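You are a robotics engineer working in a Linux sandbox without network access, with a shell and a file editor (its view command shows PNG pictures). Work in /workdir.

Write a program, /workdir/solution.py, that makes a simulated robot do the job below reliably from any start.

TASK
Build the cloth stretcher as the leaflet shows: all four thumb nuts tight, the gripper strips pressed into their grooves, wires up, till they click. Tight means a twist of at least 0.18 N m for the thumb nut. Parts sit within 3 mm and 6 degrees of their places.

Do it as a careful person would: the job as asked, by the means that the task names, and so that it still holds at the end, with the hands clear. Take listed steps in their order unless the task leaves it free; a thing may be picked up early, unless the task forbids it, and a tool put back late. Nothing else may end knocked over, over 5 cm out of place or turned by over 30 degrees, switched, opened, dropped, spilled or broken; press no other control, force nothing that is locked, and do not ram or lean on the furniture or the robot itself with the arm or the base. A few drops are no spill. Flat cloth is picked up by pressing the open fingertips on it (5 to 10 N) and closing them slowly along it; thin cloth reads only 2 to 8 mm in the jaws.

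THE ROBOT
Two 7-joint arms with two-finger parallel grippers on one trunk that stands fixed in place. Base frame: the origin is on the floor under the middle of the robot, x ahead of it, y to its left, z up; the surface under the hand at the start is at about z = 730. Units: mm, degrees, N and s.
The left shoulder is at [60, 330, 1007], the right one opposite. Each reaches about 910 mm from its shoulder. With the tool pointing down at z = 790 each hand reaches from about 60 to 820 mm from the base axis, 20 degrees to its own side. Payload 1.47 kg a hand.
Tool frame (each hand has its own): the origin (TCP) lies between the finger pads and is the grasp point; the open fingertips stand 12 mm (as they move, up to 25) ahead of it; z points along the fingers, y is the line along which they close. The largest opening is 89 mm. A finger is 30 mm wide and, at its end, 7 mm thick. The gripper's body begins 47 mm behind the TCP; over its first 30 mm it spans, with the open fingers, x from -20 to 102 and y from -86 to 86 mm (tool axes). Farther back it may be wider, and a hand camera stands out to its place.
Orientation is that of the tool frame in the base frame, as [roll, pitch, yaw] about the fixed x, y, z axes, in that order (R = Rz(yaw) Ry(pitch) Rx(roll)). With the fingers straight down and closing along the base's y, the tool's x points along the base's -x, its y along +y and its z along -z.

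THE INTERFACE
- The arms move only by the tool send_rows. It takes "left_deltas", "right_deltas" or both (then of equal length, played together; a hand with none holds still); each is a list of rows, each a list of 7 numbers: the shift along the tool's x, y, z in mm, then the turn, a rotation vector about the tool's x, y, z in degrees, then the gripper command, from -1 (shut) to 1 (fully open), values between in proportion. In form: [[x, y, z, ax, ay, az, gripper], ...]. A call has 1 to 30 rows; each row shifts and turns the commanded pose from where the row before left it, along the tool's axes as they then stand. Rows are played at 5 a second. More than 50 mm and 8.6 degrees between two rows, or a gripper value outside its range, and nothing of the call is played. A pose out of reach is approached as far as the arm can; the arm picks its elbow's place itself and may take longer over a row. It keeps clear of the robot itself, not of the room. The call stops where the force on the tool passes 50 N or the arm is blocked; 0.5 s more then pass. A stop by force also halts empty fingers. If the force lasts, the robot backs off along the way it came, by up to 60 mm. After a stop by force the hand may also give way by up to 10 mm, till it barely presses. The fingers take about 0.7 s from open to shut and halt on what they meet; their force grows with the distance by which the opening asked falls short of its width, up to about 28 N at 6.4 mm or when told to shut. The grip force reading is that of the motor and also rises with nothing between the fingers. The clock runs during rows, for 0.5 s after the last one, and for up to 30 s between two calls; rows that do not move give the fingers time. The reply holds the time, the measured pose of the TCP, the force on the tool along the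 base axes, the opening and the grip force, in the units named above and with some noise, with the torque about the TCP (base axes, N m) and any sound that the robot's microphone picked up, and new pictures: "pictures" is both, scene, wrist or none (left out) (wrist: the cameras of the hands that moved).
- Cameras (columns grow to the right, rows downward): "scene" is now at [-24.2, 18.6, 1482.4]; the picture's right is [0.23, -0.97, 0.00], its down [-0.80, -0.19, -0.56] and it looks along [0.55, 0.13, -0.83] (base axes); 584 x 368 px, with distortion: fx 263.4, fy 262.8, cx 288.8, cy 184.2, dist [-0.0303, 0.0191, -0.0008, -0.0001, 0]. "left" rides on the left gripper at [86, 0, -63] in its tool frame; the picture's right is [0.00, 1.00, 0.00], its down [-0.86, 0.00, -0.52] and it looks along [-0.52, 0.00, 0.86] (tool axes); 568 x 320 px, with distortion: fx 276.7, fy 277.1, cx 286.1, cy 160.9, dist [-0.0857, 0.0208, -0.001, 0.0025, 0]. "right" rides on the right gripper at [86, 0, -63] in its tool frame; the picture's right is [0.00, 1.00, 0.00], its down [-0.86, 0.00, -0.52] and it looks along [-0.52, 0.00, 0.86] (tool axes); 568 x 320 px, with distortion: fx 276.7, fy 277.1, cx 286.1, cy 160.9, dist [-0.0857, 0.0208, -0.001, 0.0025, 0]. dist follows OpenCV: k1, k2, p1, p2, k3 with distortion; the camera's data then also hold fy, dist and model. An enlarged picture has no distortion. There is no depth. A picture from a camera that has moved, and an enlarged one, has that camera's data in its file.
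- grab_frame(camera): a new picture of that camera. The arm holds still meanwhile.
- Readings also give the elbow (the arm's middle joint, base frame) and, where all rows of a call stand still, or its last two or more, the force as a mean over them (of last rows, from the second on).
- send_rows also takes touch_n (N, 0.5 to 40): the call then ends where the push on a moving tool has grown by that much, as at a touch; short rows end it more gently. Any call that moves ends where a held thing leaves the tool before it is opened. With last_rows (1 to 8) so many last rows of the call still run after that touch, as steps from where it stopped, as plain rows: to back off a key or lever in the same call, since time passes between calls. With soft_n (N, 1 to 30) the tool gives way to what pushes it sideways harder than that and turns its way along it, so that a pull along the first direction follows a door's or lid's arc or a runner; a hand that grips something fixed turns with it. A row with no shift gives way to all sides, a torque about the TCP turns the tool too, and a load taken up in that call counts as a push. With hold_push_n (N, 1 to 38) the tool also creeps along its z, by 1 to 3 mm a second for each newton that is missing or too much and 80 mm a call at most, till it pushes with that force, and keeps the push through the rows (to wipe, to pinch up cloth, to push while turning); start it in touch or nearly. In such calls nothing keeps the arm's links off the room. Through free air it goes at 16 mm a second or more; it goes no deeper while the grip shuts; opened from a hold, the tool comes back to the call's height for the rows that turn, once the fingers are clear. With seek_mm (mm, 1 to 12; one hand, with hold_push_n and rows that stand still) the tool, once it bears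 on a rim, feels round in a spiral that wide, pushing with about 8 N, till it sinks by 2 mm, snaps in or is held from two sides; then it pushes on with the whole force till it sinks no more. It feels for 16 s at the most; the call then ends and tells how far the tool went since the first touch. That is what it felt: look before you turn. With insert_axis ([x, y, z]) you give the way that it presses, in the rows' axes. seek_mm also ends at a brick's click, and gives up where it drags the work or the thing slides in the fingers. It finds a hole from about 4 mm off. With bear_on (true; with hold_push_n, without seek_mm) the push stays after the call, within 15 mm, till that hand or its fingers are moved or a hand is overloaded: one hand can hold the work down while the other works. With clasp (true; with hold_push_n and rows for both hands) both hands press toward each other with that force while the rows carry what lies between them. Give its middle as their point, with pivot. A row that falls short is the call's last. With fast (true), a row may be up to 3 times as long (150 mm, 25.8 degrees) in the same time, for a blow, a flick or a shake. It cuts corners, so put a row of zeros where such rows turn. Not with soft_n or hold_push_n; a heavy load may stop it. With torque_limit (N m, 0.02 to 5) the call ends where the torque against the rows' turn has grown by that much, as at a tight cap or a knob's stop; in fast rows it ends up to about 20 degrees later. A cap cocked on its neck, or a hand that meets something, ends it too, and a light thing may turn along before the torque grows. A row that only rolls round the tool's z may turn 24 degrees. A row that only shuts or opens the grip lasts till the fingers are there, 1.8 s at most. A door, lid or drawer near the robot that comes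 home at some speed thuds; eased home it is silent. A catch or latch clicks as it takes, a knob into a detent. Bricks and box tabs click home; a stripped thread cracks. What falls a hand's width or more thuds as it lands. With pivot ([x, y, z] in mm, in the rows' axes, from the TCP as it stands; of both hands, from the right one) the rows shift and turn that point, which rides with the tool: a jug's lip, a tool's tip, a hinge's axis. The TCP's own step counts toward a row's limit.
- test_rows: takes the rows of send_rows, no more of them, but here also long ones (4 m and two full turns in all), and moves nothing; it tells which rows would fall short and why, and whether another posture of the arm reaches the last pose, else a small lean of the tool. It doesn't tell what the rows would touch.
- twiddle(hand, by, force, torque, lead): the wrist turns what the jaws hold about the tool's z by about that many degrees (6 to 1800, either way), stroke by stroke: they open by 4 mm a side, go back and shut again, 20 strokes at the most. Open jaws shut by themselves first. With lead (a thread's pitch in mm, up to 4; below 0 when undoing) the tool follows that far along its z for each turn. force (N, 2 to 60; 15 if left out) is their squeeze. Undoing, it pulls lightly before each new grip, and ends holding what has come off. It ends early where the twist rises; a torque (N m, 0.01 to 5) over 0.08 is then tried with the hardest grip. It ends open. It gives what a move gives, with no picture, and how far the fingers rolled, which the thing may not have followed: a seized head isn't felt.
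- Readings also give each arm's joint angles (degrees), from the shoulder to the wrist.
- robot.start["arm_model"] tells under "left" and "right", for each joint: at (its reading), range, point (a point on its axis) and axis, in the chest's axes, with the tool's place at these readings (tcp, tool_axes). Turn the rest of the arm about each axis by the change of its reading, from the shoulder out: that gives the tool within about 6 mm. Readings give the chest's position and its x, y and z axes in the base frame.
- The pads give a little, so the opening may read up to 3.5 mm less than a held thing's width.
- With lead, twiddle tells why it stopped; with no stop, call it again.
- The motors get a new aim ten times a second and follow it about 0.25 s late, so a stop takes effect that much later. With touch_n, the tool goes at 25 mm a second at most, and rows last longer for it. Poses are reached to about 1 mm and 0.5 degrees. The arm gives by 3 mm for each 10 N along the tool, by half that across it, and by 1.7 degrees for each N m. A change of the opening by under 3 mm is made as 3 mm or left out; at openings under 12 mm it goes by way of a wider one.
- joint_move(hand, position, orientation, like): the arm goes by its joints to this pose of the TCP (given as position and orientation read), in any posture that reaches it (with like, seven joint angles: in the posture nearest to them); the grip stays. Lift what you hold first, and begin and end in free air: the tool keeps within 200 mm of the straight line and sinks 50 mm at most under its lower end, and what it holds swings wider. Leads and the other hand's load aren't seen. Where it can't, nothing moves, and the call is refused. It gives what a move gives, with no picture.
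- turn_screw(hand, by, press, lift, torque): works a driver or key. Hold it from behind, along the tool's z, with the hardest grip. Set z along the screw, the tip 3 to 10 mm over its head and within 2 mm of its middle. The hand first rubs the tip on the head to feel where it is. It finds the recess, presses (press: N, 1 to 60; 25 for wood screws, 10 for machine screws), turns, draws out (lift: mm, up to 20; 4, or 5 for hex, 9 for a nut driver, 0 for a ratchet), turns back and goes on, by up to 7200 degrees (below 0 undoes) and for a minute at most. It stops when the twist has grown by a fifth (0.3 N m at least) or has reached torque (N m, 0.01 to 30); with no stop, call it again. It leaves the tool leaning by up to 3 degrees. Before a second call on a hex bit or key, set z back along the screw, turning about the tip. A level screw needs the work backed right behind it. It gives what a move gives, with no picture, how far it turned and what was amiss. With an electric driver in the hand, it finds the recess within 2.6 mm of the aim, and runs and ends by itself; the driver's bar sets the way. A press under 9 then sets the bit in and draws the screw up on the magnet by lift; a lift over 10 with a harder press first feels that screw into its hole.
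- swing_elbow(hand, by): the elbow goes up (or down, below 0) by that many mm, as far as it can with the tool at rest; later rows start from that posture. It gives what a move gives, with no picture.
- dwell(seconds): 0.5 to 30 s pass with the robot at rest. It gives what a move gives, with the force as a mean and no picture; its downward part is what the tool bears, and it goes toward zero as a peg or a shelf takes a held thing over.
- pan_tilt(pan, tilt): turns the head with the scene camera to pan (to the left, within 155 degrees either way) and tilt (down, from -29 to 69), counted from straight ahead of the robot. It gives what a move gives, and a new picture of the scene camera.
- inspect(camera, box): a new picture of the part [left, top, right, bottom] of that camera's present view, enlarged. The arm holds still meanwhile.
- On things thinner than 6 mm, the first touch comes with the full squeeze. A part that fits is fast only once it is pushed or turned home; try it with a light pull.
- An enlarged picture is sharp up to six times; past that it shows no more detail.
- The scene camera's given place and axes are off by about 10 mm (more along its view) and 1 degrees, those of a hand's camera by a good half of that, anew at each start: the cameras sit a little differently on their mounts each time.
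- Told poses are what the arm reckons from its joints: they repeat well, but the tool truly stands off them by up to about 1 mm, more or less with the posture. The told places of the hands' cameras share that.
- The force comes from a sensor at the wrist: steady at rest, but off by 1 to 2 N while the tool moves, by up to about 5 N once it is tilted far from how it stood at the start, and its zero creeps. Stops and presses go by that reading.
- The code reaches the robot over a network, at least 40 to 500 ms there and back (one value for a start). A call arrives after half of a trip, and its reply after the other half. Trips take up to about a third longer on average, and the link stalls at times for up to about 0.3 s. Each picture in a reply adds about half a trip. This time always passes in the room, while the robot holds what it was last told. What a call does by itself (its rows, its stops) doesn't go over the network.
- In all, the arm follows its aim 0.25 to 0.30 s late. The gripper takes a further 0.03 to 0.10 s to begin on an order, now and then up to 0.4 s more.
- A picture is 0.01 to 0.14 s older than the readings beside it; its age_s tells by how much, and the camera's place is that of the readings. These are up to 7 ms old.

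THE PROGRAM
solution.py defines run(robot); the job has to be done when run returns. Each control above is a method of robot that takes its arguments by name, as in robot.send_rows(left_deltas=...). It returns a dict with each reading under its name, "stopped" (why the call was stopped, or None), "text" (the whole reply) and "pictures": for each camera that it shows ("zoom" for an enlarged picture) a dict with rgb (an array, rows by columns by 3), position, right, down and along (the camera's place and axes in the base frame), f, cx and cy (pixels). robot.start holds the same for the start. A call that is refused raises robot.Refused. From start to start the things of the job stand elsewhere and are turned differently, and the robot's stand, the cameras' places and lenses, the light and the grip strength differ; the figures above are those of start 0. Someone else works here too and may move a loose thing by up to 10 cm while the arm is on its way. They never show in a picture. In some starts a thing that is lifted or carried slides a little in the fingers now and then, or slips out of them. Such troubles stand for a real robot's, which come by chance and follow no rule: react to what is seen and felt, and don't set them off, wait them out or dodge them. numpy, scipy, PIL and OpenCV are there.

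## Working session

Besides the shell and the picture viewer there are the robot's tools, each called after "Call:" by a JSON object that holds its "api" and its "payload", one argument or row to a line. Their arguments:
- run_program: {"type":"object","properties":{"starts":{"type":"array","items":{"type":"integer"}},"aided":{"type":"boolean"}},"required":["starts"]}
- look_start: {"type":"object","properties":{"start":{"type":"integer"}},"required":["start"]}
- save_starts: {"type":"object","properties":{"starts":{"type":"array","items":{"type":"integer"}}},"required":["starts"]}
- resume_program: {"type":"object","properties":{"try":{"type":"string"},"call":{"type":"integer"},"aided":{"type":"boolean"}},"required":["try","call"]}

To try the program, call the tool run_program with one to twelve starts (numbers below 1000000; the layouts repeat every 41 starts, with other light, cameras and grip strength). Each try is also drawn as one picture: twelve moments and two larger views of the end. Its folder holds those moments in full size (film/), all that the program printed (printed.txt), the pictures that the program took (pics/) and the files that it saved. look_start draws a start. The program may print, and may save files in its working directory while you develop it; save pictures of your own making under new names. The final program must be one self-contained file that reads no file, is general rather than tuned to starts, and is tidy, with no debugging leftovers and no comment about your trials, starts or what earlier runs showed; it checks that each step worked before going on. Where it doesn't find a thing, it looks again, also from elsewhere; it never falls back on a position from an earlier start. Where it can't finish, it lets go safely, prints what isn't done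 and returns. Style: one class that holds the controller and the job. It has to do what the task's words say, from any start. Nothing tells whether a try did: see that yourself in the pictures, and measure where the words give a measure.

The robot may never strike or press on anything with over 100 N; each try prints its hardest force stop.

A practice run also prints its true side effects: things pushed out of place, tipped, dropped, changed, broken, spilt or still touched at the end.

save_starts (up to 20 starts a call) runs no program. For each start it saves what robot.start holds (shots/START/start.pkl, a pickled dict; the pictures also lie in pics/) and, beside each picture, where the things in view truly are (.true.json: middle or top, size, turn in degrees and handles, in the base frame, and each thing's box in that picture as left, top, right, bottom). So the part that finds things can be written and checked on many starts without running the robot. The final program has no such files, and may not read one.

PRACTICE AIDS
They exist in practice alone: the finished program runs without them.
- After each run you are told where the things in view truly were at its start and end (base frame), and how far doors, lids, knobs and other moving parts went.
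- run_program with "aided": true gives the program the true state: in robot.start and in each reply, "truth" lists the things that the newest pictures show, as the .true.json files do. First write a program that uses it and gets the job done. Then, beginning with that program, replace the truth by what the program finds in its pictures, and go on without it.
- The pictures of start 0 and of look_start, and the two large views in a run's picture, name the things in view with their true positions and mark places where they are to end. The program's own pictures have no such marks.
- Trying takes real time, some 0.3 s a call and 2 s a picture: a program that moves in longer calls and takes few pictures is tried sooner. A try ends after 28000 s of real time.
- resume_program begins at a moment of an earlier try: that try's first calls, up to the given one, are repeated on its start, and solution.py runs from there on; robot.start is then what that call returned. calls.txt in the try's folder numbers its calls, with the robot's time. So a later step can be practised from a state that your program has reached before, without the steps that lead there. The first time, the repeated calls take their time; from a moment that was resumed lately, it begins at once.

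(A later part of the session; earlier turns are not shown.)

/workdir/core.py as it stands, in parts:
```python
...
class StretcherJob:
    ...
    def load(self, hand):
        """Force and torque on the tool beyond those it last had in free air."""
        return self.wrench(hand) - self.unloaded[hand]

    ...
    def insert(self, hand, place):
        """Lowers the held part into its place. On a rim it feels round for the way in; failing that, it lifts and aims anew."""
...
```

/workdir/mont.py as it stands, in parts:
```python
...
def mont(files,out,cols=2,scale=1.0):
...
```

Call:
{"api": "run_program", "payload": {
  "starts": [30,31,32,33,34,35,36,37,38,39,40,307]
}}

```text
start 30: the program ran to its end; ended at 1749 s after 765 calls; force stops 0; side effects: none; picture: runs/049_start30/film.png
truly, at the start (base frame, mm): side cheek middle [502.0, -138.0, 788.0], turned 0.0 degrees; side cheek middle [502.0, -192.0, 788.0], turned 0.0 degrees; brace middle [502.0, 211.0, 756.0], turned 0.0 degrees; cross rail middle [635.0, 416.0, 747.0], turned -103.0 degrees; cross rail middle [547.0, 368.0, 747.0], turned -90.0 degrees; side rail middle [472.0, 368.0, 747.0], turned -90.0 degrees; side rail middle [397.0, 368.0, 747.0], turned -90.0 degrees; thumb nut middle [675.0, -200.0, 745.0], turned -75.0 degrees; thumb nut middle [422.0, -297.0, 745.0], turned -69.0 degrees; thumb nut middle [669.0, -341.0, 745.0], turned -123.0 degrees; thumb nut middle [398.0, -383.0, 745.0], turned 88.0 degrees; gripper strip middle [616.0, -260.0, 746.0], turned -174.0 degrees; gripper strip middle [590.0, -298.0, 746.0], turned 0.0 degrees; gripper strip middle [414.0, -248.0, 746.0], turned 0.0 degrees; gripper strip middle [568.0, -351.0, 746.0], turned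 160.0 degrees; stretcher base middle [512.0, 40.0, 747.0], turned -90.0 degrees
truly, at the end (base frame, mm): side cheek middle [510.0, 129.0, 796.0], turned 0.0 degrees; side cheek middle [510.0, -71.0, 796.0], turned 0.0 degrees; brace middle [510.0, 29.0, 775.0], turned -90.0 degrees; cross rail middle [410.0, 29.0, 825.0], turned 90.0 degrees; cross rail middle [610.0, 29.0, 825.0], turned 90.0 degrees; side rail middle [510.0, -71.0, 825.0], turned 180.0 degrees; side rail middle [510.0, 129.0, 825.0], turned -180.0 degrees; thumb nut middle [410.0, 129.0, 841.0], turned -132.0 degrees; thumb nut middle [410.0, -71.0, 841.0], turned -120.0 degrees; thumb nut middle [610.0, 129.0, 841.0], turned 87.0 degrees; thumb nut middle [610.0, -70.0, 841.0], turned 20.0 degrees; gripper strip middle [510.0, 129.0, 837.0], turned -180.0 degrees; gripper strip middle [410.0, 29.0, 837.0], turned 90.0 degrees; gripper strip middle [510.0, -71.0, 837.0], turned 0.0 degrees; gripper strip middle [610.0, 29.0, 837.0], turned -90.0 degrees; yellow t-shirt middle [515.0, -810.0, 732.0], its own corners (two of the hem, then the upper outer ends) [[333.0, -945.0, 732.0], [333.0, -676.0, 735.0], [603.0, -601.0, 733.0], [603.0, -1019.0, 733.0]], the middle of its top edge [676.0, -810.0, 732.0], 100% lying open
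The stretcher is built.

start 31: the program ran to its end; ended at 1844 s after 810 calls; force stops 0; side effects: none; picture: runs/049_start31/film.png
truly, at the start (base frame, mm): side cheek middle [602.0, -188.0, 788.0], turned 0.0 degrees; side cheek middle [602.0, -242.0, 788.0], turned 0.0 degrees; brace middle [602.0, 161.0, 756.0], turned 0.0 degrees; cross rail middle [741.0, 344.0, 747.0], turned -112.0 degrees; cross rail middle [647.0, 318.0, 747.0], turned -90.0 degrees; side rail middle [572.0, 318.0, 747.0], turned -90.0 degrees; side rail middle [421.0, 151.0, 745.0], turned -87.0 degrees; thumb nut middle [676.0, -437.0, 745.0], turned 51.0 degrees; thumb nut middle [805.0, -366.0, 737.0], turned -170.0 degrees; thumb nut middle [647.0, -519.0, 737.0], turned 46.0 degrees; thumb nut middle [522.0, -523.0, 737.0], turned -176.0 degrees; gripper strip middle [690.0, -298.0, 746.0], turned 0.0 degrees; gripper strip middle [690.0, -348.0, 746.0], turned 0.0 degrees; gripper strip middle [514.0, -298.0, 746.0], turned 0.0 degrees; gripper strip middle [504.0, -362.0, 746.0], turned -149.0 degrees; stretcher base middle [612.0, -10.0, 747.0], turned -90.0 degrees
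truly, at the end (base frame, mm): side cheek middle [613.0, -110.0, 796.0], turned 0.0 degrees; side cheek middle [612.0, 90.0, 796.0], turned 0.0 degrees; brace middle [612.0, -10.0, 775.0], turned -90.0 degrees; cross rail middle [712.0, -9.0, 825.0], turned 91.0 degrees; cross rail middle [512.0, -11.0, 825.0], turned 90.0 degrees; side rail middle [611.0, 90.0, 825.0], turned -179.0 degrees; side rail middle [613.0, -111.0, 825.0], turned -180.0 degrees; thumb nut middle [512.0, 89.0, 841.0], turned 66.0 degrees; thumb nut middle [712.0, 90.0, 841.0], turned 37.0 degrees; thumb nut middle [713.0, -109.0, 841.0], turned 147.0 degrees; thumb nut middle [513.0, -111.0, 841.0], turned -131.0 degrees; gripper strip middle [611.0, 90.0, 837.0], turned 1.0 degrees; gripper strip middle [712.0, -9.0, 837.0], turned 91.0 degrees; gripper strip middle [613.0, -111.0, 837.0], turned 0.0 degrees; gripper strip middle [512.0, -11.0, 837.0], turned -90.0 degrees
Trying again: the strip slipped out of the fingers.
Trying again: the fingers did not close well on the strip.
The stretcher is built.

start 32: the program ran to its end; ended at 1921 s after 765 calls; force stops 0; side effects: none; picture: runs/049_start32/film.png
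truly, at the start (base frame, mm): side cheek middle [652.0, -188.0, 788.0], turned 0.0 degrees; side cheek middle [652.0, -242.0, 788.0], turned 0.0 degrees; brace middle [652.0, 161.0, 756.0], turned 0.0 degrees; cross rail middle [870.0, 299.0, 745.0], turned 166.0 degrees; cross rail middle [697.0, 318.0, 747.0], turned -90.0 degrees; side rail middle [611.0, 355.0, 747.0], turned -79.0 degrees; side rail middle [522.0, 369.0, 747.0], turned 84.0 degrees; thumb nut middle [550.0, -444.0, 745.0], turned -98.0 degrees; thumb nut middle [590.0, -528.0, 737.0], turned 81.0 degrees; thumb nut middle [497.0, -223.0, 745.0], turned 103.0 degrees; thumb nut middle [807.0, -490.0, 737.0], turned 81.0 degrees; gripper strip middle [740.0, -298.0, 746.0], turned 0.0 degrees; gripper strip middle [740.0, -348.0, 746.0], turned 0.0 degrees; gripper strip middle [564.0, -298.0, 746.0], turned 0.0 degrees; gripper strip middle [564.0, -348.0, 746.0], turned 0.0 degrees; stretcher base middle [662.0, -10.0, 747.0], turned -90.0 degrees
truly, at the end (base frame, mm): side cheek middle [659.0, -108.0, 796.0], turned 0.0 degrees; side cheek middle [658.0, 92.0, 796.0], turned 0.0 degrees; brace middle [659.0, -8.0, 775.0], turned -90.0 degrees; cross rail middle [759.0, -8.0, 825.0], turned 90.0 degrees; cross rail middle [559.0, -8.0, 825.0], turned 91.0 degrees; side rail middle [660.0, -108.0, 825.0], turned -180.0 degrees; side rail middle [658.0, 92.0, 825.0], turned 0.0 degrees; thumb nut middle [559.0, -108.0, 841.0], turned -83.0 degrees; thumb nut middle [759.0, -107.0, 841.0], turned 157.0 degrees; thumb nut middle [558.0, 92.0, 841.0], turned 126.0 degrees; thumb nut middle [758.0, 93.0, 841.0], turned -81.0 degrees; gripper strip middle [658.0, 92.0, 837.0], turned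 0.0 degrees; gripper strip middle [759.0, -8.0, 837.0], turned 90.0 degrees; gripper strip middle [559.0, -8.0, 837.0], turned 91.0 degrees; gripper strip middle [660.0, -108.0, 837.0], turned 0.0 degrees
The stretcher is built.

start 33: the program ran to its end; ended at 1764 s after 738 calls; force stops 0; side effects: none; picture: runs/049_start33/film.png
truly, at the start (base frame, mm): side cheek middle [602.0, -138.0, 788.0], turned 0.0 degrees; side cheek middle [602.0, -192.0, 788.0], turned 0.0 degrees; brace middle [602.0, 211.0, 756.0], turned 0.0 degrees; cross rail middle [722.0, 368.0, 747.0], turned -90.0 degrees; cross rail middle [647.0, 368.0, 747.0], turned -90.0 degrees; side rail middle [572.0, 368.0, 747.0], turned -90.0 degrees; side rail middle [477.0, 405.0, 747.0], turned 90.0 degrees; thumb nut middle [531.0, -370.0, 745.0], turned -33.0 degrees; thumb nut middle [429.0, -433.0, 737.0], turned 121.0 degrees; thumb nut middle [449.0, -254.0, 745.0], turned 97.0 degrees; thumb nut middle [837.0, -229.0, 737.0], turned 125.0 degrees; gripper strip middle [690.0, -248.0, 746.0], turned 0.0 degrees; gripper strip middle [690.0, -298.0, 746.0], turned 0.0 degrees; gripper strip middle [520.0, -313.0, 746.0], turned 171.0 degrees; gripper strip middle [567.0, -427.0, 738.0], turned -177.0 degrees; stretcher base middle [612.0, 40.0, 747.0], turned -90.0 degrees
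truly, at the end (base frame, mm): side cheek middle [601.0, -59.0, 796.0], turned 0.0 degrees; side cheek middle [600.0, 140.0, 796.0], turned 0.0 degrees; brace middle [600.0, 40.0, 775.0], turned -90.0 degrees; cross rail middle [700.0, 41.0, 825.0], turned 90.0 degrees; cross rail middle [500.0, 40.0, 825.0], turned 90.0 degrees; side rail middle [601.0, -59.0, 825.0], turned 0.0 degrees; side rail middle [599.0, 141.0, 825.0], turned -180.0 degrees; thumb nut middle [500.0, 140.0, 841.0], turned -86.0 degrees; thumb nut middle [701.0, -59.0, 841.0], turned -133.0 degrees; thumb nut middle [501.0, -60.0, 841.0], turned 40.0 degrees; thumb nut middle [700.0, 141.0, 841.0], turned -82.0 degrees; gripper strip middle [500.0, 40.0, 837.0], turned 90.0 degrees; gripper strip middle [599.0, 141.0, 837.0], turned 0.0 degrees; gripper strip middle [601.0, -59.0, 837.0], turned -180.0 degrees; gripper strip middle [700.0, 41.0, 837.0], turned 90.0 degrees
Trying again: no strip lies where one was seen.
The stretcher is built.

start 34: the program ran to its end; ended at 2268 s after 1159 calls; force stops 0; side effects: none; picture: runs/049_start34/film.png
truly, at the start (base frame, mm): side cheek middle [652.0, -38.0, 788.0], turned 0.0 degrees; side cheek middle [652.0, -92.0, 788.0], turned 0.0 degrees; brace middle [652.0, 311.0, 756.0], turned 0.0 degrees; cross rail middle [853.0, 480.0, 745.0], turned -126.0 degrees; cross rail middle [697.0, 468.0, 747.0], turned -90.0 degrees; side rail middle [622.0, 468.0, 747.0], turned -90.0 degrees; side rail middle [529.0, 485.0, 747.0], turned -100.0 degrees; thumb nut middle [512.0, -260.0, 745.0], turned -12.0 degrees; thumb nut middle [718.0, -369.0, 737.0], turned -6.0 degrees; thumb nut middle [546.0, -367.0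, 737.0], turned -69.0 degrees; thumb nut middle [887.0, -138.0, 737.0], turned -163.0 degrees; gripper strip middle [740.0, -148.0, 746.0], turned 0.0 degrees; gripper strip middle [740.0, -198.0, 746.0], turned 0.0 degrees; gripper strip middle [564.0, -148.0, 746.0], turned 0.0 degrees; gripper strip middle [579.0, -214.0, 746.0], turned 5.0 degrees; stretcher base middle [662.0, 140.0, 747.0], turned -90.0 degrees
truly, at the end (base frame, mm): side cheek middle [661.0, 239.0, 796.0], turned -3.0 degrees; side cheek middle [651.0, 40.0, 796.0], turned -3.0 degrees; brace middle [657.0, 140.0, 775.0], turned 87.0 degrees; cross rail middle [757.0, 135.0, 825.0], turned -93.0 degrees; cross rail middle [556.0, 144.0, 825.0], turned 87.0 degrees; side rail middle [651.0, 40.0, 825.0], turned 177.0 degrees; side rail middle [662.0, 239.0, 825.0], turned 177.0 degrees; thumb nut middle [551.0, 45.0, 841.0], turned -61.0 degrees; thumb nut middle [761.0, 234.0, 841.0], turned 121.0 degrees; thumb nut middle [562.0, 244.0, 841.0], turned -102.0 degrees; thumb nut middle [751.0, 35.0, 841.0], turned -38.0 degrees; gripper strip middle [662.0, 239.0, 837.0], turned 177.0 degrees; gripper strip middle [757.0, 135.0, 837.0], turned 87.0 degrees; gripper strip middle [556.0, 144.0, 837.0], turned 87.0 degrees; gripper strip middle [651.0, 40.0, 837.0], turned -3.0 degrees
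Trying again: the cross rail is no longer where it was.
Trying again: the cross rail slipped out of the fingers.
Trying again: the fingers did not close well on the cross rail.
Trying again: the fingers did not close well on the cross rail.
Trying again: the side rail slipped out of the fingers.
Trying again: the nut slipped out of the fingers.
The stretcher is built.

start 35: the program ran to its end; ended at 1941 s after 832 calls; force stops 0; side effects: none; picture: runs/049_start35/film.png
truly, at the start (base frame, mm): side cheek middle [552.0, -38.0, 788.0], turned 0.0 degrees; side cheek middle [552.0, -92.0, 788.0], turned 0.0 degrees; brace middle [552.0, 311.0, 756.0], turned 0.0 degrees; cross rail middle [830.0, 444.0, 739.0], turned 81.0 degrees; cross rail middle [597.0, 468.0, 747.0], turned -90.0 degrees; side rail middle [522.0, 468.0, 747.0], turned -90.0 degrees; side rail middle [408.0, 471.0, 747.0], turned -90.0 degrees; thumb nut middle [699.0, -306.0, 745.0], turned 87.0 degrees; thumb nut middle [698.0, -56.0, 745.0], turned -58.0 degrees; thumb nut middle [624.0, -322.0, 742.0], turned 8.0 degrees; thumb nut middle [472.0, -277.0, 745.0], turned 67.0 degrees; gripper strip middle [620.0, -146.0, 746.0], turned 166.0 degrees; gripper strip middle [640.0, -198.0, 746.0], turned 0.0 degrees; gripper strip middle [463.0, -222.0, 746.0], turned -171.0 degrees; gripper strip middle [555.0, -332.0, 744.0], turned 94.0 degrees; stretcher base middle [562.0, 140.0, 747.0], turned -90.0 degrees
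truly, at the end (base frame, mm): side cheek middle [565.0, 239.0, 796.0], turned 0.0 degrees; side cheek middle [563.0, 40.0, 796.0], turned 0.0 degrees; brace middle [564.0, 139.0, 775.0], turned -90.0 degrees; cross rail middle [464.0, 139.0, 825.0], turned 90.0 degrees; cross rail middle [664.0, 138.0, 825.0], turned -90.0 degrees; side rail middle [564.0, 239.0, 825.0], turned 180.0 degrees; side rail middle [563.0, 39.0, 825.0], turned 180.0 degrees; thumb nut middle [663.0, 39.0, 841.0], turned 93.0 degrees; thumb nut middle [465.0, 240.0, 841.0], turned 47.0 degrees; thumb nut middle [665.0, 238.0, 841.0], turned -85.0 degrees; thumb nut middle [463.0, 40.0, 841.0], turned 115.0 degrees; gripper strip middle [563.0, 39.0, 837.0], turned 180.0 degrees; gripper strip middle [664.0, 138.0, 837.0], turned -90.0 degrees; gripper strip middle [464.0, 139.0, 837.0], turned -90.0 degrees; gripper strip middle [564.0, 239.0, 837.0], turned 0.0 degrees; yellow t-shirt middle [565.0, -710.0, 732.0], its own corners (two of the hem, then the upper outer ends) [[383.0, -845.0, 732.0], [383.0, -576.0, 735.0], [653.0, -501.0, 733.0], [653.0, -919.0, 733.0]], the middle of its top edge [726.0, -710.0, 732.0], 100% lying open
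The stretcher is built.

start 36: the program ran to its end; ended at 3427 s after 1548 calls; force stops 0; side effects: gf nut3 on the floor; picture: runs/049_start36/film.png
truly, at the start (base frame, mm): side cheek middle [602.0, -88.0, 788.0], turned 0.0 degrees; side cheek middle [602.0, -142.0, 788.0], turned 0.0 degrees; brace middle [808.0, 444.0, 752.0], turned 75.0 degrees; cross rail middle [722.0, 418.0, 747.0], turned -90.0 degrees; cross rail middle [647.0, 418.0, 747.0], turned -90.0 degrees; side rail middle [572.0, 418.0, 747.0], turned -90.0 degrees; side rail middle [456.0, 507.0, 747.0], turned 101.0 degrees; thumb nut middle [704.0, -395.0, 737.0], turned -33.0 degrees; thumb nut middle [539.0, -417.0, 737.0], turned 142.0 degrees; thumb nut middle [420.0, -287.0, 741.0], turned 149.0 degrees; thumb nut middle [478.0, -338.0, 745.0], turned -176.0 degrees; gripper strip middle [690.0, -198.0, 746.0], turned 0.0 degrees; gripper strip middle [690.0, -248.0, 746.0], turned 0.0 degrees; gripper strip middle [514.0, -198.0, 746.0], turned 0.0 degrees; gripper strip middle [514.0, -248.0, 746.0], turned 0.0 degrees; stretcher base middle [612.0, 90.0, 747.0], turned -90.0 degrees
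truly, at the end (base frame, mm): side cheek middle [577.0, -14.0, 796.0], turned 0.0 degrees; side cheek middle [574.0, 186.0, 796.0], turned 1.0 degrees; brace middle [575.0, 86.0, 775.0], turned 91.0 degrees; cross rail middle [675.0, 87.0, 825.0], turned -89.0 degrees; cross rail middle [475.0, 85.0, 825.0], turned -89.0 degrees; side rail middle [574.0, 186.0, 825.0], turned -179.0 degrees; side rail middle [576.0, -14.0, 825.0], turned 1.0 degrees; thumb nut middle [677.0, -13.0, 841.0], turned 66.0 degrees; thumb nut middle [474.0, 185.0, 841.0], turned 36.0 degrees; thumb nut middle [431.0, -40.0, 7.0], turned -68.0 degrees; thumb nut middle [477.0, -14.0, 841.0], turned -149.0 degrees; gripper strip middle [690.0, -198.0, 746.0], turned 0.0 degrees; gripper strip middle [690.0, -248.0, 746.0], turned 0.0 degrees; gripper strip middle [514.0, -198.0, 746.0], turned 0.0 degrees; gripper strip middle [514.0, -248.0, 746.0], turned 0.0 degrees
Trying again: no brace lies where one was seen.
Trying again: the brace slipped out of the fingers.
Trying again: the nut slipped out of the fingers.
Trying again: the nut slipped out of the fingers.
Trying again: the nut slipped out of the fingers.
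Trying again: the nut does not go into its place.
Trying again: no loose nut is in sight.
Trying again: no loose nut is in sight.
Trying again: no loose nut is in sight.
Stopped: no loose nut is in sight.
Not done: 1 x nut, 4 x strip.

start 37: the program ran to its end; ended at 1663 s after 747 calls; force stops 0; side effects: none; picture: runs/049_start37/film.png
truly, at the start (base frame, mm): side cheek middle [502.0, -188.0, 788.0], turned 0.0 degrees; side cheek middle [502.0, -242.0, 788.0], turned 0.0 degrees; brace middle [350.0, 244.0, 756.0], turned 87.0 degrees; cross rail middle [686.0, 357.0, 746.0], turned 142.0 degrees; cross rail middle [547.0, 318.0, 747.0], turned -90.0 degrees; side rail middle [472.0, 318.0, 747.0], turned -90.0 degrees; side rail middle [397.0, 318.0, 747.0], turned -90.0 degrees; thumb nut middle [408.0, -540.0, 737.0], turned -33.0 degrees; thumb nut middle [646.0, -414.0, 745.0], turned 170.0 degrees; thumb nut middle [643.0, -229.0, 745.0], turned 90.0 degrees; thumb nut middle [449.0, -490.0, 737.0], turned -176.0 degrees; gripper strip middle [590.0, -298.0, 746.0], turned 0.0 degrees; gripper strip middle [590.0, -348.0, 746.0], turned 0.0 degrees; gripper strip middle [328.0, -241.0, 746.0], turned 102.0 degrees; gripper strip middle [414.0, -348.0, 746.0], turned 0.0 degrees; stretcher base middle [512.0, -10.0, 747.0], turned -90.0 degrees
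truly, at the end (base frame, mm): side cheek middle [513.0, 91.0, 796.0], turned 0.0 degrees; side cheek middle [513.0, -109.0, 796.0], turned 0.0 degrees; brace middle [513.0, -9.0, 775.0], turned -90.0 degrees; cross rail middle [412.0, -9.0, 825.0], turned 90.0 degrees; cross rail middle [612.0, -9.0, 825.0], turned -90.0 degrees; side rail middle [512.0, -109.0, 825.0], turned -180.0 degrees; side rail middle [512.0, 91.0, 825.0], turned -180.0 degrees; thumb nut middle [613.0, 91.0, 841.0], turned 115.0 degrees; thumb nut middle [413.0, -109.0, 841.0], turned 175.0 degrees; thumb nut middle [613.0, -109.0, 841.0], turned 83.0 degrees; thumb nut middle [413.0, 91.0, 841.0], turned -61.0 degrees; gripper strip middle [412.0, -9.0, 837.0], turned 90.0 degrees; gripper strip middle [512.0, -109.0, 837.0], turned 0.0 degrees; gripper strip middle [512.0, 91.0, 837.0], turned -180.0 degrees; gripper strip middle [612.0, -9.0, 837.0], turned 90.0 degrees
Trying again: the fingers met something beside the cross rail.
The stretcher is built.

start 38: the program ran to its end; ended at 1772 s after 829 calls; force stops 0; side effects: none; picture: runs/049_start38/film.png
truly, at the start (base frame, mm): side cheek middle [502.0, -38.0, 788.0], turned 0.0 degrees; side cheek middle [502.0, -92.0, 788.0], turned 0.0 degrees; brace middle [502.0, 311.0, 756.0], turned 0.0 degrees; cross rail middle [689.0, 494.0, 746.0], turned 44.0 degrees; cross rail middle [556.0, 457.0, 747.0], turned 88.0 degrees; side rail middle [472.0, 468.0, 747.0], turned -90.0 degrees; side rail middle [397.0, 468.0, 747.0], turned -90.0 degrees; thumb nut middle [655.0, -43.0, 745.0], turned -101.0 degrees; thumb nut middle [616.0, -387.0, 737.0], turned -179.0 degrees; thumb nut middle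 [441.0, -361.0, 737.0], turned -10.0 degrees; thumb nut middle [317.0, -289.0, 741.0], turned 76.0 degrees; gripper strip middle [590.0, -148.0, 746.0], turned 0.0 degrees; gripper strip middle [590.0, -198.0, 746.0], turned 0.0 degrees; gripper strip middle [388.0, -181.0, 746.0], turned -34.0 degrees; gripper strip middle [490.0, -307.0, 746.0], turned 173.0 degrees; stretcher base middle [512.0, 140.0, 747.0], turned -90.0 degrees
truly, at the end (base frame, mm): side cheek middle [514.0, 239.0, 796.0], turned 0.0 degrees; side cheek middle [515.0, 40.0, 796.0], turned 0.0 degrees; brace middle [514.0, 139.0, 775.0], turned -90.0 degrees; cross rail middle [415.0, 139.0, 825.0], turned -90.0 degrees; cross rail middle [614.0, 140.0, 825.0], turned 90.0 degrees; side rail middle [515.0, 39.0, 825.0], turned -180.0 degrees; side rail middle [514.0, 240.0, 825.0], turned -180.0 degrees; thumb nut middle [615.0, 40.0, 841.0], turned -94.0 degrees; thumb nut middle [614.0, 240.0, 841.0], turned 48.0 degrees; thumb nut middle [414.0, 239.0, 841.0], turned -81.0 degrees; thumb nut middle [415.0, 39.0, 841.0], turned 169.0 degrees; gripper strip middle [415.0, 139.0, 837.0], turned 90.0 degrees; gripper strip middle [614.0, 140.0, 837.0], turned 90.0 degrees; gripper strip middle [515.0, 39.0, 837.0], turned 0.0 degrees; gripper strip middle [514.0, 240.0, 837.0], turned 0.0 degrees; yellow t-shirt middle [515.0, -710.0, 732.0], its own corners (two of the hem, then the upper outer ends) [[333.0, -845.0, 732.0], [333.0, -576.0, 735.0], [603.0, -501.0, 733.0], [603.0, -919.0, 733.0]], the middle of its top edge [676.0, -710.0, 732.0], 100% lying open
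Trying again: the cross rail slipped out of the fingers.
Trying again: the left hand does not reach its goal.
Trying again: the nut slipped out of the fingers.
The stretcher is built.

start 39: the program ran to its end; ended at 1593 s after 720 calls; force stops 0; side effects: none; picture: runs/049_start39/film.png
truly, at the start (base frame, mm): side cheek middle [552.0, -88.0, 788.0], turned 0.0 degrees; side cheek middle [552.0, -142.0, 788.0], turned 0.0 degrees; brace middle [552.0, 261.0, 756.0], turned 0.0 degrees; cross rail middle [689.0, 516.0, 747.0], turned -106.0 degrees; cross rail middle [597.0, 418.0, 747.0], turned -90.0 degrees; side rail middle [479.0, 424.0, 747.0], turned 95.0 degrees; side rail middle [381.0, 441.0, 747.0], turned 89.0 degrees; thumb nut middle [389.0, -263.0, 745.0], turned 59.0 degrees; thumb nut middle [399.0, -76.0, 745.0], turned -20.0 degrees; thumb nut middle [425.0, -401.0, 737.0], turned 155.0 degrees; thumb nut middle [481.0, -427.0, 737.0], turned -101.0 degrees; gripper strip middle [640.0, -198.0, 746.0], turned 0.0 degrees; gripper strip middle [640.0, -248.0, 746.0], turned 0.0 degrees; gripper strip middle [600.0, -354.0, 746.0], turned 92.0 degrees; gripper strip middle [493.0, -217.0, 746.0], turned -39.0 degrees; stretcher base middle [562.0, 90.0, 747.0], turned -90.0 degrees
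truly, at the end (base frame, mm): side cheek middle [560.0, -15.0, 796.0], turned -1.0 degrees; side cheek middle [564.0, 185.0, 796.0], turned -1.0 degrees; brace middle [562.0, 85.0, 775.0], turned -91.0 degrees; cross rail middle [461.0, 87.0, 825.0], turned 89.0 degrees; cross rail middle [662.0, 83.0, 825.0], turned -91.0 degrees; side rail middle [560.0, -15.0, 825.0], turned -1.0 degrees; side rail middle [564.0, 185.0, 825.0], turned -1.0 degrees; thumb nut middle [464.0, 187.0, 841.0], turned 164.0 degrees; thumb nut middle [664.0, 183.0, 841.0], turned 26.0 degrees; thumb nut middle [460.0, -13.0, 841.0], turned -161.0 degrees; thumb nut middle [660.0, -17.0, 841.0], turned 25.0 degrees; gripper strip middle [560.0, -15.0, 837.0], turned -1.0 degrees; gripper strip middle [564.0, 185.0, 837.0], turned -1.0 degrees; gripper strip middle [662.0, 83.0, 837.0], turned -91.0 degrees; gripper strip middle [461.0, 87.0, 837.0], turned 89.0 degrees
The stretcher is built.

start 40: the program ran to its end; ended at 1715 s after 739 calls; force stops 0; side effects: none; picture: runs/049_start40/film.png
truly, at the start (base frame, mm): side cheek middle [552.0, -138.0, 788.0], turned 0.0 degrees; side cheek middle [552.0, -192.0, 788.0], turned 0.0 degrees; brace middle [552.0, 211.0, 756.0], turned 0.0 degrees; cross rail middle [717.0, 427.0, 747.0], turned -91.0 degrees; cross rail middle [597.0, 368.0, 747.0], turned -90.0 degrees; side rail middle [519.0, 402.0, 747.0], turned -82.0 degrees; side rail middle [401.0, 408.0, 747.0], turned -107.0 degrees; thumb nut middle [628.0, -384.0, 745.0], turned -89.0 degrees; thumb nut middle [412.0, -400.0, 745.0], turned -2.0 degrees; thumb nut middle [774.0, -309.0, 737.0], turned -68.0 degrees; thumb nut middle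 [618.0, -443.0, 737.0], turned -67.0 degrees; gripper strip middle [640.0, -248.0, 746.0], turned 0.0 degrees; gripper strip middle [640.0, -298.0, 746.0], turned 0.0 degrees; gripper strip middle [463.0, -232.0, 746.0], turned -178.0 degrees; gripper strip middle [464.0, -298.0, 746.0], turned 0.0 degrees; stretcher base middle [562.0, 40.0, 747.0], turned -90.0 degrees
truly, at the end (base frame, mm): side cheek middle [556.0, -59.0, 796.0], turned -1.0 degrees; side cheek middle [559.0, 141.0, 796.0], turned -1.0 degrees; brace middle [557.0, 41.0, 775.0], turned -91.0 degrees; cross rail middle [657.0, 39.0, 825.0], turned 89.0 degrees; cross rail middle [457.0, 42.0, 825.0], turned 89.0 degrees; side rail middle [559.0, 140.0, 825.0], turned 179.0 degrees; side rail middle [556.0, -60.0, 825.0], turned 179.0 degrees; thumb nut middle [459.0, 142.0, 841.0], turned 0.0 degrees; thumb nut middle [656.0, -61.0, 841.0], turned 21.0 degrees; thumb nut middle [456.0, -57.0, 841.0], turned -68.0 degrees; thumb nut middle [659.0, 139.0, 841.0], turned 137.0 degrees; gripper strip middle [559.0, 140.0, 837.0], turned -1.0 degrees; gripper strip middle [657.0, 39.0, 837.0], turned 89.0 degrees; gripper strip middle [556.0, -60.0, 837.0], turned 179.0 degrees; gripper strip middle [457.0, 42.0, 837.0], turned 89.0 degrees
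The stretcher is built.

start 307: the program ran to its end; ended at 1758 s after 819 calls; force stops 0; side effects: none; picture: runs/049_start307/film.png
truly, at the start (base frame, mm): side cheek middle [652.0, -88.0, 788.0], turned 0.0 degrees; side cheek middle [652.0, -142.0, 788.0], turned 0.0 degrees; brace middle [652.0, 261.0, 756.0], turned 0.0 degrees; cross rail middle [772.0, 418.0, 747.0], turned -90.0 degrees; cross rail middle [697.0, 418.0, 747.0], turned -90.0 degrees; side rail middle [622.0, 418.0, 747.0], turned -90.0 degrees; side rail middle [518.0, 507.0, 747.0], turned 101.0 degrees; thumb nut middle [736.0, -321.0, 745.0], turned 83.0 degrees; thumb nut middle [586.0, -401.0, 737.0], turned 153.0 degrees; thumb nut middle [811.0, -122.0, 745.0], turned 170.0 degrees; thumb nut middle [723.0, -412.0, 737.0], turned 41.0 degrees; gripper strip middle [740.0, -198.0, 746.0], turned 0.0 degrees; gripper strip middle [740.0, -248.0, 746.0], turned 0.0 degrees; gripper strip middle [490.0, -86.0, 746.0], turned -96.0 degrees; gripper strip middle [564.0, -248.0, 746.0], turned 0.0 degrees; yellow t-shirt middle [665.0, -760.0, 732.0], its own corners (two of the hem, then the upper outer ends) [[483.0, -895.0, 732.0], [483.0, -626.0, 735.0], [753.0, -551.0, 733.0], [753.0, -969.0, 733.0]], the middle of its top edge [826.0, -760.0, 732.0], 100% lying open
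truly, at the end (base frame, mm): side cheek middle [655.0, -15.0, 796.0], turned -1.0 degrees; side cheek middle [659.0, 184.0, 796.0], turned -1.0 degrees; brace middle [657.0, 85.0, 775.0], turned -91.0 degrees; cross rail middle [757.0, 83.0, 825.0], turned -91.0 degrees; cross rail middle [556.0, 87.0, 825.0], turned 89.0 degrees; side rail middle [655.0, -15.0, 825.0], turned 179.0 degrees; side rail middle [658.0, 185.0, 825.0], turned 179.0 degrees; thumb nut middle [559.0, 186.0, 841.0], turned 56.0 degrees; thumb nut middle [755.0, -17.0, 841.0], turned 94.0 degrees; thumb nut middle [555.0, -13.0, 841.0], turned -32.0 degrees; thumb nut middle [759.0, 182.0, 841.0], turned -71.0 degrees; gripper strip middle [658.0, 185.0, 837.0], turned -1.0 degrees; gripper strip middle [757.0, 83.0, 837.0], turned 89.0 degrees; gripper strip middle [556.0, 87.0, 837.0], turned 89.0 degrees; gripper strip middle [655.0, -15.0, 837.0], turned -1.0 degrees
The stretcher is built.
```

View /workdir/runs/049_start36/film.png

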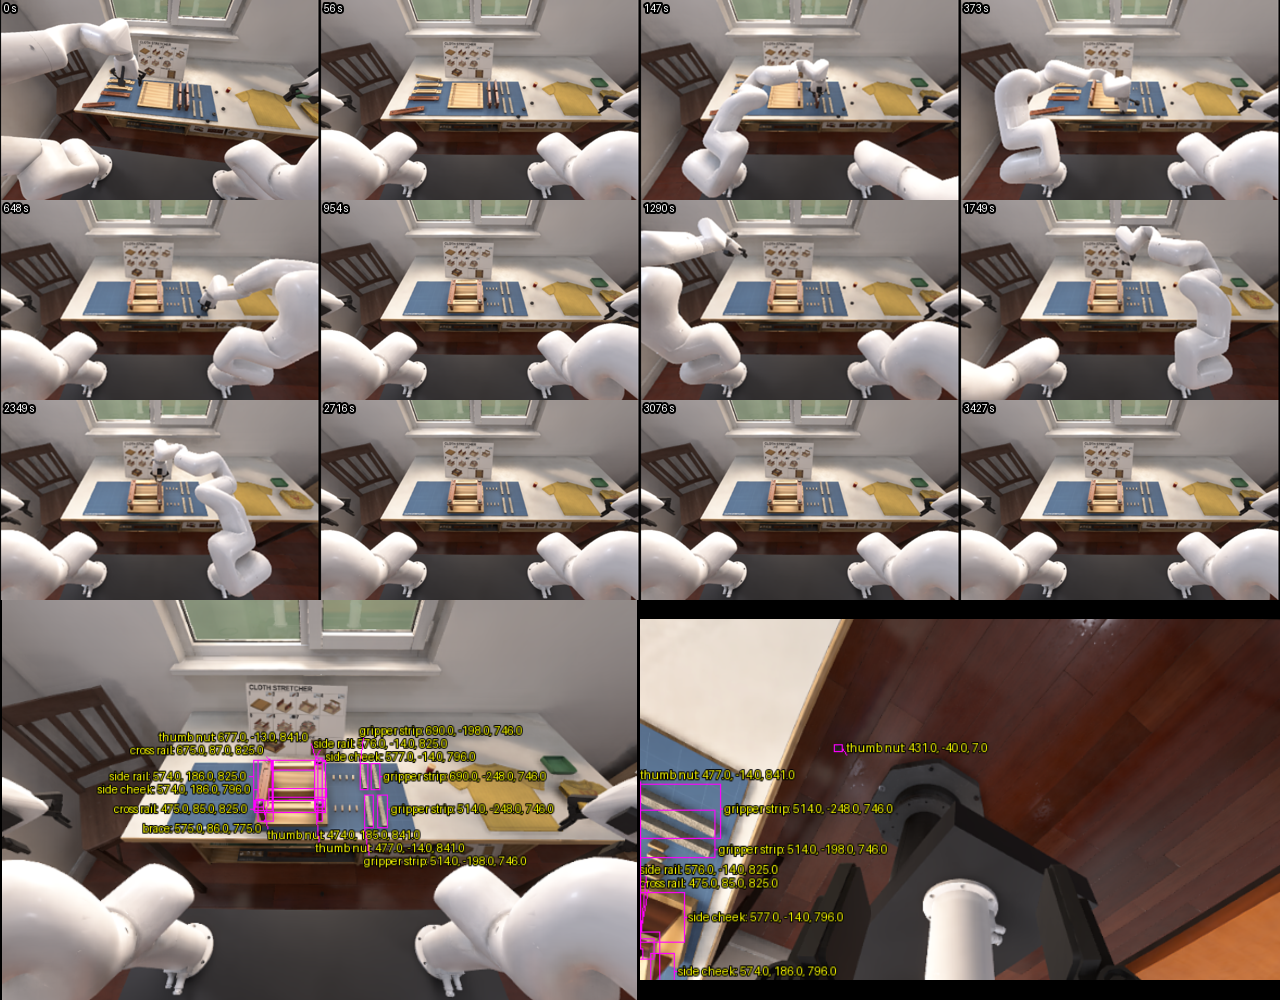

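```bash
cd /workdir; ls runs/049_start36 ; ls runs/049_start36/pics | wc -l; cat runs/049_start36/res.txt | cut -c1-300 | tail -20; grep -n "twiddle\|joint_move" runs/049_start36/calls.txt | tr '\n' ';' | cut -c1-3000; head -c 600 runs/049_start36/joints.txt
```

```text
calls.txt
film
film.png
pics
printed.txt
solution.py
1558
2:2 4.9 s joint_move;5:5 10.4 s joint_move;21:21 32.0 s joint_move;34:34 52.4 s joint_move;51:51 76.7 s joint_move;59:59 92.1 s joint_move;144:144 208.7 s joint_move;194:194 320.2 s joint_move;282:282 446.3 s joint_move;424:424 640.0 s joint_move;450:450 735.8 s twiddle;457:457 815.3 s twiddle;506:506 893.3 s joint_move;518:518 933.0 s joint_move;547:547 983.8 s joint_move;561:561 1010.2 s joint_move;602:602 1093.6 s joint_move;661:661 1221.0 s joint_move;716:716 1367.9 s joint_move;920:920 1786.5 s joint_move;937:937 1830.4 s joint_move;987:987 1945.8 s joint_move;995:995 1960.0 s joint_move;1022:1022 2057.7 s twiddle;1029:1029 2146.2 s twiddle;1036:1036 2156.9 s joint_move;1066:1066 2269.6 s twiddle;1073:1073 2349.3 s twiddle;1203:1203 2656.1 s joint_move;1232:1232 2713.7 s joint_move;1354:1354 2996.9 s joint_move;1385:1385 3073.0 s joint_move;1508:1508 3351.6 s joint_move;1539:1539 3426.3 s joint_move;cat: runs/049_start36/res.txt: No such file or directory
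head: cannot open 'runs/049_start36/joints.txt' for reading: No such file or directory
```

```bash
cd /workdir; ls runs/049_start36/pics | sed -n 400,406p; cat runs/049_start36/pics/$(ls runs/049_start36/pics | grep json | sed -n 300p) | head -c 700; echo; cat mont.py; python - <<'E'
L=[l.split() for l in open('/workdir/runs/049_start36/calls.txt')]
import itertools
out=[]
for k,g in itertools.groupby(L[455:1080],key=lambda l:l[3]):
    g=list(g);out.append(f"{g[0][0]}:{k[0]}{len(g)}")
print(' '.join(out))
E
```

```text
1308_zoom.png
1309_zoom.json
1309_zoom.png
130_left.json
130_left.png
1310_zoom.json
1310_zoom.png
{"position": [-17.4, -0.1, 1487.7], "right": [-0.0014, -1.0, 0.0], "down": [-0.787, 0.0011, -0.6169], "along": [0.6169, -0.0009, -0.787], "f": 1332.9, "cx": 141.4, "cy": 378.4, "age_s": 0.115}
import sys,cv2,numpy as np
def mont(files,out,cols=2,scale=1.0):
    ims=[cv2.imread(f) if isinstance(f,str) else f for f in files]
    if scale!=1: ims=[cv2.resize(i,None,fx=scale,fy=scale,interpolation=cv2.INTER_CUBIC if scale>1 else cv2.INTER_AREA) for i in ims]
    H=max(i.shape[0] for i in ims);W=max(i.shape[1] for i in ims)
    rows=(len(ims)+cols-1)//cols
    M=np.zeros((rows*H,cols*W,3),np.uint8)
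    for k,i in enumerate(ims):
        M[k//cols*H:k//cols*H+i.shape[0],k%cols*W:k%cols*W+i.shape[1]]=i
    cv2.imwrite(out,M)
if __name__=='__main__':
    mont(sys.argv[4:],sys.argv[1],int(sys.argv[2]),float(sys.argv[3]))
456:s1 457:t1 458:s2 460:g1 461:i1 462:s1 463:i1 464:s1 465:i1 466:s1 467:g1 468:s4 472:g1 473:s4 477:i8 485:g1 486:s1 487:i1 488:s1 489:i1 490:s2 492:g1 493:s4 497:g1 498:s1 499:g1 500:s6 506:j1 507:s2 509:i1 510:s1 511:i1 512:s1 513:i1 514:s1 515:i1 516:s2 518:j1 519:s2 521:g1 522:s4 526:g1 527:s4 531:i8 539:g1 540:s1 541:i1 542:s1 543:i1 544:s1 545:i1 546:s1 547:j1 548:s3 551:i1 552:s1 553:g1 554:s5 559:g1 560:s1 561:j1 562:s4 566:i8 574:g1 575:s1 576:i4 580:s1 581:g1 582:s2 584:g1 585:s2 587:g1 588:s2 590:i4 594:s1 595:g1 596:s1 597:g1 598:s1 599:g1 600:s2 602:j1 603:s2 605:i4 609:s2 611:g1 612:s2 614:g1 615:s2 617:g1 618:s1 619:i4 623:s1 624:g1 625:s1 626:g1 627:s1 628:g1 629:s1 630:i4 634:s1 635:g1 636:s1 637:g1 638:s1 639:g1 640:s1 641:i4 645:s1 646:g1 647:s1 648:g1 649:s2 651:g1 652:s1 653:i4 657:s1 658:g1 659:s2 661:j1 662:s2 664:g1 665:s2 667:g1 668:s1 669:i4 673:s1 674:g1 675:s2 677:g1 678:s2 680:g1 681:s1 682:i4 686:s1 687:g1 688:s1 689:g1 690:s1 691:g1 692:s1 693:i4 697:s1 698:g1 699:s1 700:g1 701:s1 702:g1 703:s1 704:i4 708:s1 709:g1 710:s1 711:g1 712:s1 713:g1 714:s2 716:j1 717:s2 719:i1 720:s1 721:i1 722:s1 723:g1 724:s4 728:g1 729:s3 732:g1 733:i1 734:s3 737:g1 738:i1 739:s2 741:g1 742:i1 743:s1 744:g1 745:i1 746:s1 747:g1 748:i1 749:s3 752:g1 753:i1 754:s2 756:g1 757:i1 758:s1 759:g1 760:i1 761:s1 762:g1 763:i1 764:s3 767:g1 768:i1 769:s2 771:g1 772:i1 773:s1 774:g1 775:i1 776:s1 777:g1 778:i1 779:s3 782:g1 783:i1 784:s2 786:g1 787:i1 788:s1 789:g1 790:i1 791:s3 794:g1 795:i1 796:s2 798:g1 799:i1 800:s1 801:g1 802:i1 803:s1 804:g1 805:i1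 806:s3 809:g1 810:i1 811:s2 813:g1 814:i1 815:s1 816:g1 817:i1 818:s3 821:g1 822:i1 823:s3 826:g1 827:s2 829:g1 830:s5 835:i8 843:g1 844:s1 845:i4 849:s1 850:g1 851:s2 853:g1 854:s2 856:g1 857:s1 858:i4 862:s1 863:g1 864:s2 866:g1 867:s2 869:g1 870:s2 872:i4 876:s1 877:g1 878:s2 880:g1 881:s2 883:g1 884:s2 886:i4 890:s1 891:g1 892:s2 894:g1 895:s2 897:g1 898:s2 900:i4 904:s1 905:g1 906:s1 907:g1 908:s1 909:g1 910:s1 911:i4 915:s1 916:g1 917:s1 918:g1 919:s1 920:j1 921:s2 923:g1 924:s1 925:i4 929:s1 930:g1 931:s1 932:g1 933:s1 934:g1 935:s2 937:j1 938:s2 940:i4 944:s1 945:g1 946:s2 948:g1 949:s2 951:g1 952:s1 953:i4 957:s1 958:g1 959:s1 960:g1 961:s1 962:g1 963:s1 964:i4 968:s1 969:g1 970:s1 971:g1 972:s1 973:g1 974:s1 975:i4 979:s1 980:g1 981:s1 982:g1 983:s1 984:g1 985:s2 987:j1 988:s2 990:i1 991:s1 992:i1 993:s2 995:j1 996:s3 999:g1 1000:s4 1004:g1 1005:s1 1006:g1 1007:i1 1008:s3 1011:g1 1012:i1 1013:s2 1015:g1 1016:i1 1017:s1 1018:g1 1019:i1 1020:s2 1022:t1 1023:s2 1025:g1 1026:i1 1027:s2 1029:t1 1030:s2 1032:g1 1033:i1 1034:s2 1036:j1 1037:s2 1039:i1 1040:s1 1041:i1 1042:s1 1043:g1 1044:s4 1048:g1 1049:s1 1050:g1 1051:i1 1052:s3 1055:g1 1056:i1 1057:s2 1059:g1 1060:i1 1061:s1 1062:g1 1063:i1 1064:s2 1066:t1 1067:s2 1069:g1 1070:i1 1071:s2 1073:t1 1074:s2 1076:g1 1077:i1 1078:s3
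```

```bash
cd /workdir/runs/049_start36/pics; cat > /workdir/pm.py <<'E'
import sys,glob,cv2,json,numpy as np
sys.path.insert(0,'/workdir')
from mont import mont
d=sys.argv[1];ims=[]
for n in sys.argv[4:]:
    for f in sorted(glob.glob(f'{d}/pics/{int(n):03d}_*.png')):
        im=cv2.resize(cv2.imread(f),(568,320));j=json.load(open(f[:-3]+'json')) if glob.glob(f[:-3]+'json') else {}
        cv2.putText(im,f"{f.split('/')[-1][:-4]} {[round(v) for v in j.get('position',[])]}",(4,22),0,.7,(0,255,255),2);ims.append(im)
mont(ims,'/tmp/a.png',int(sys.argv[2]),float(sys.argv[3]))
E
python /workdir/pm.py /workdir/runs/049_start36 4 0.6 463 465 467 472 485 487 489 492 497 499 509 511 513 515 521 526 539 541 543 545 551 553 559 574
```

```text
(no output)
```

View /tmp/a.png

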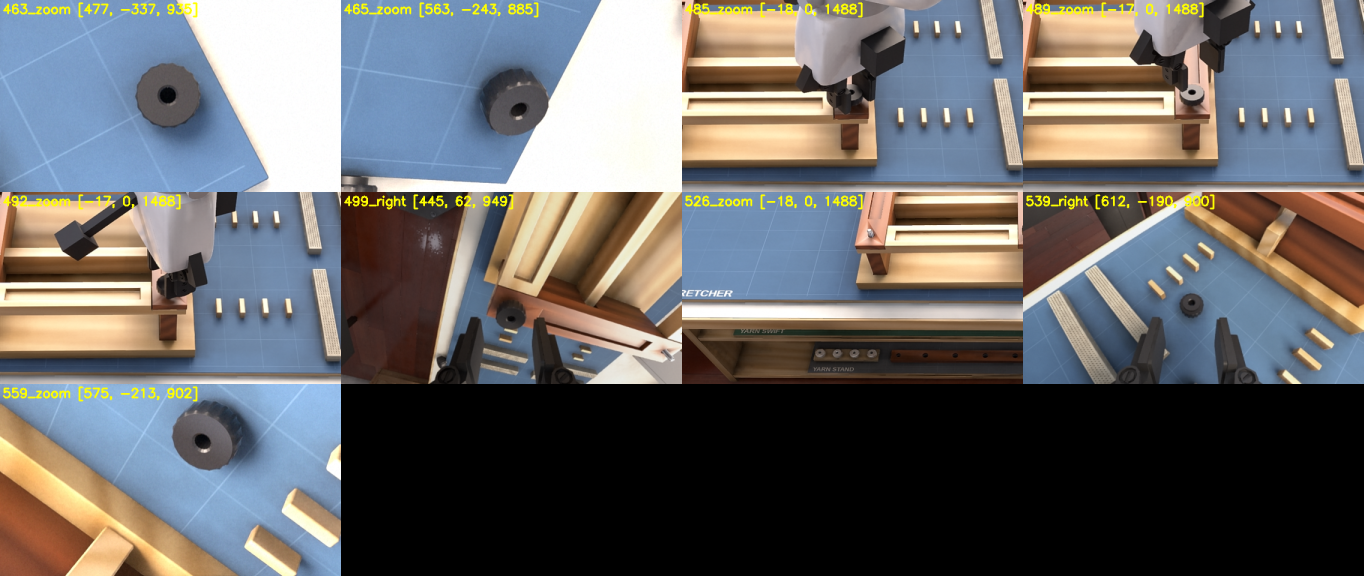

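```bash
cd /workdir/runs/049_start36/pics; ls *.png | sort -n | awk -F_ '$1>=500 && $1<=640' | sed 's/.png//; s/_zoom/z/; s/_right/R/; s/_left/L/; s/_scene/S/' | tr '\n' ' '; python /workdir/pm.py /workdir/runs/049_start36 5 0.5 $(ls *_right.png *_left.png | sort -n | awk -F_ '$1>=503 && $1<=640 {print $1}')
```

```text
500z 507R 508z 510z 512z 514R 519R 524z 525z 526z 527z 528z 529z 530z 531z 532S 534z 536z 539R 544R 546R 557z 559z 561z 563z 569R 575R 580z 581z 582z 583z 584z 585z 586z 587z 588S 590z 592z 594z 600z 602R 609R 618z 619z 620z 621z 622z 623z 624z 625z 626S 628z 629z 630z 631z 633L 636R 639L 
```

View /tmp/a.png

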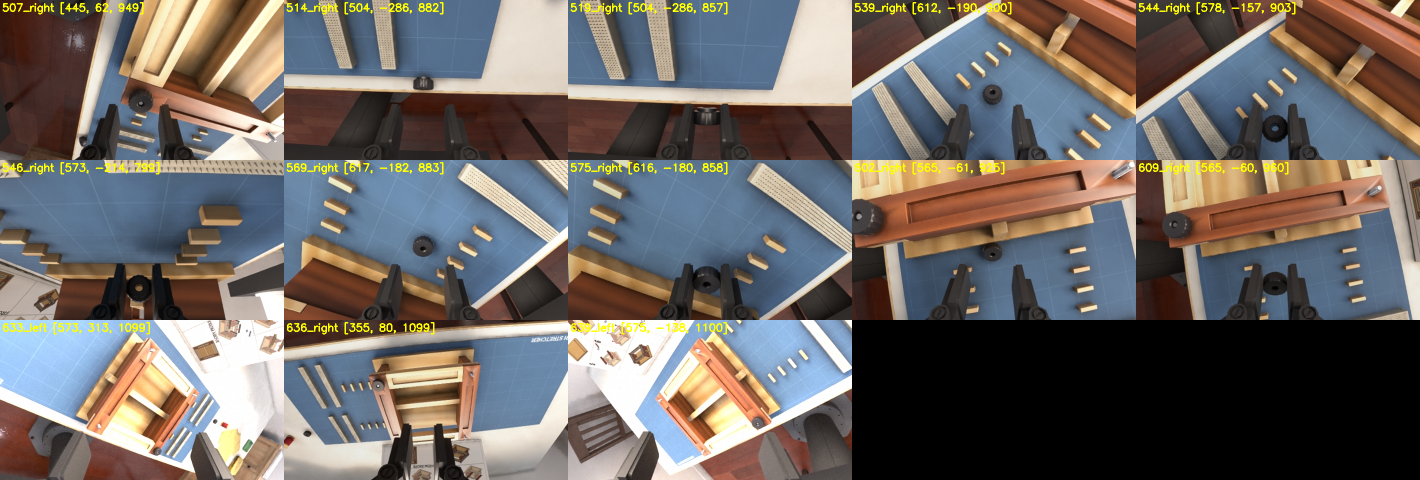

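```bash
cd /workdir/runs/049_start36/pics; ls *.png | sort -n | awk -F_ '$1>=760 && $1<=900' | sed 's/.png//; s/_zoom/z/; s/_right/R/; s/_left/L/; s/_scene/S/' | tr '\n' ' '
```

```text
760z 761z 762z 763z 765L 767L 769L 776z 778z 780R 785R 795R 796z 800R 801z 804R 805z 807R 808z 810R 811z 815R 816z 819R 820z 823R 824z 826R 827z 831R 832z 835R 836z 838R 839z 841R 842z 846R 847z 850R 851z 853R 854z 858R 859z 862R 863z 866R 867z 869R 870z 874R 875z 878R 879z 881R 882z 886R 887z 891R 894R 900z 
```

```bash
cd /workdir; python pm.py /workdir/runs/049_start36 4 0.62 776 778 780 785 795 796 800 801 804 805 807 808 810 811 886 887
```

```text
(no output)
```

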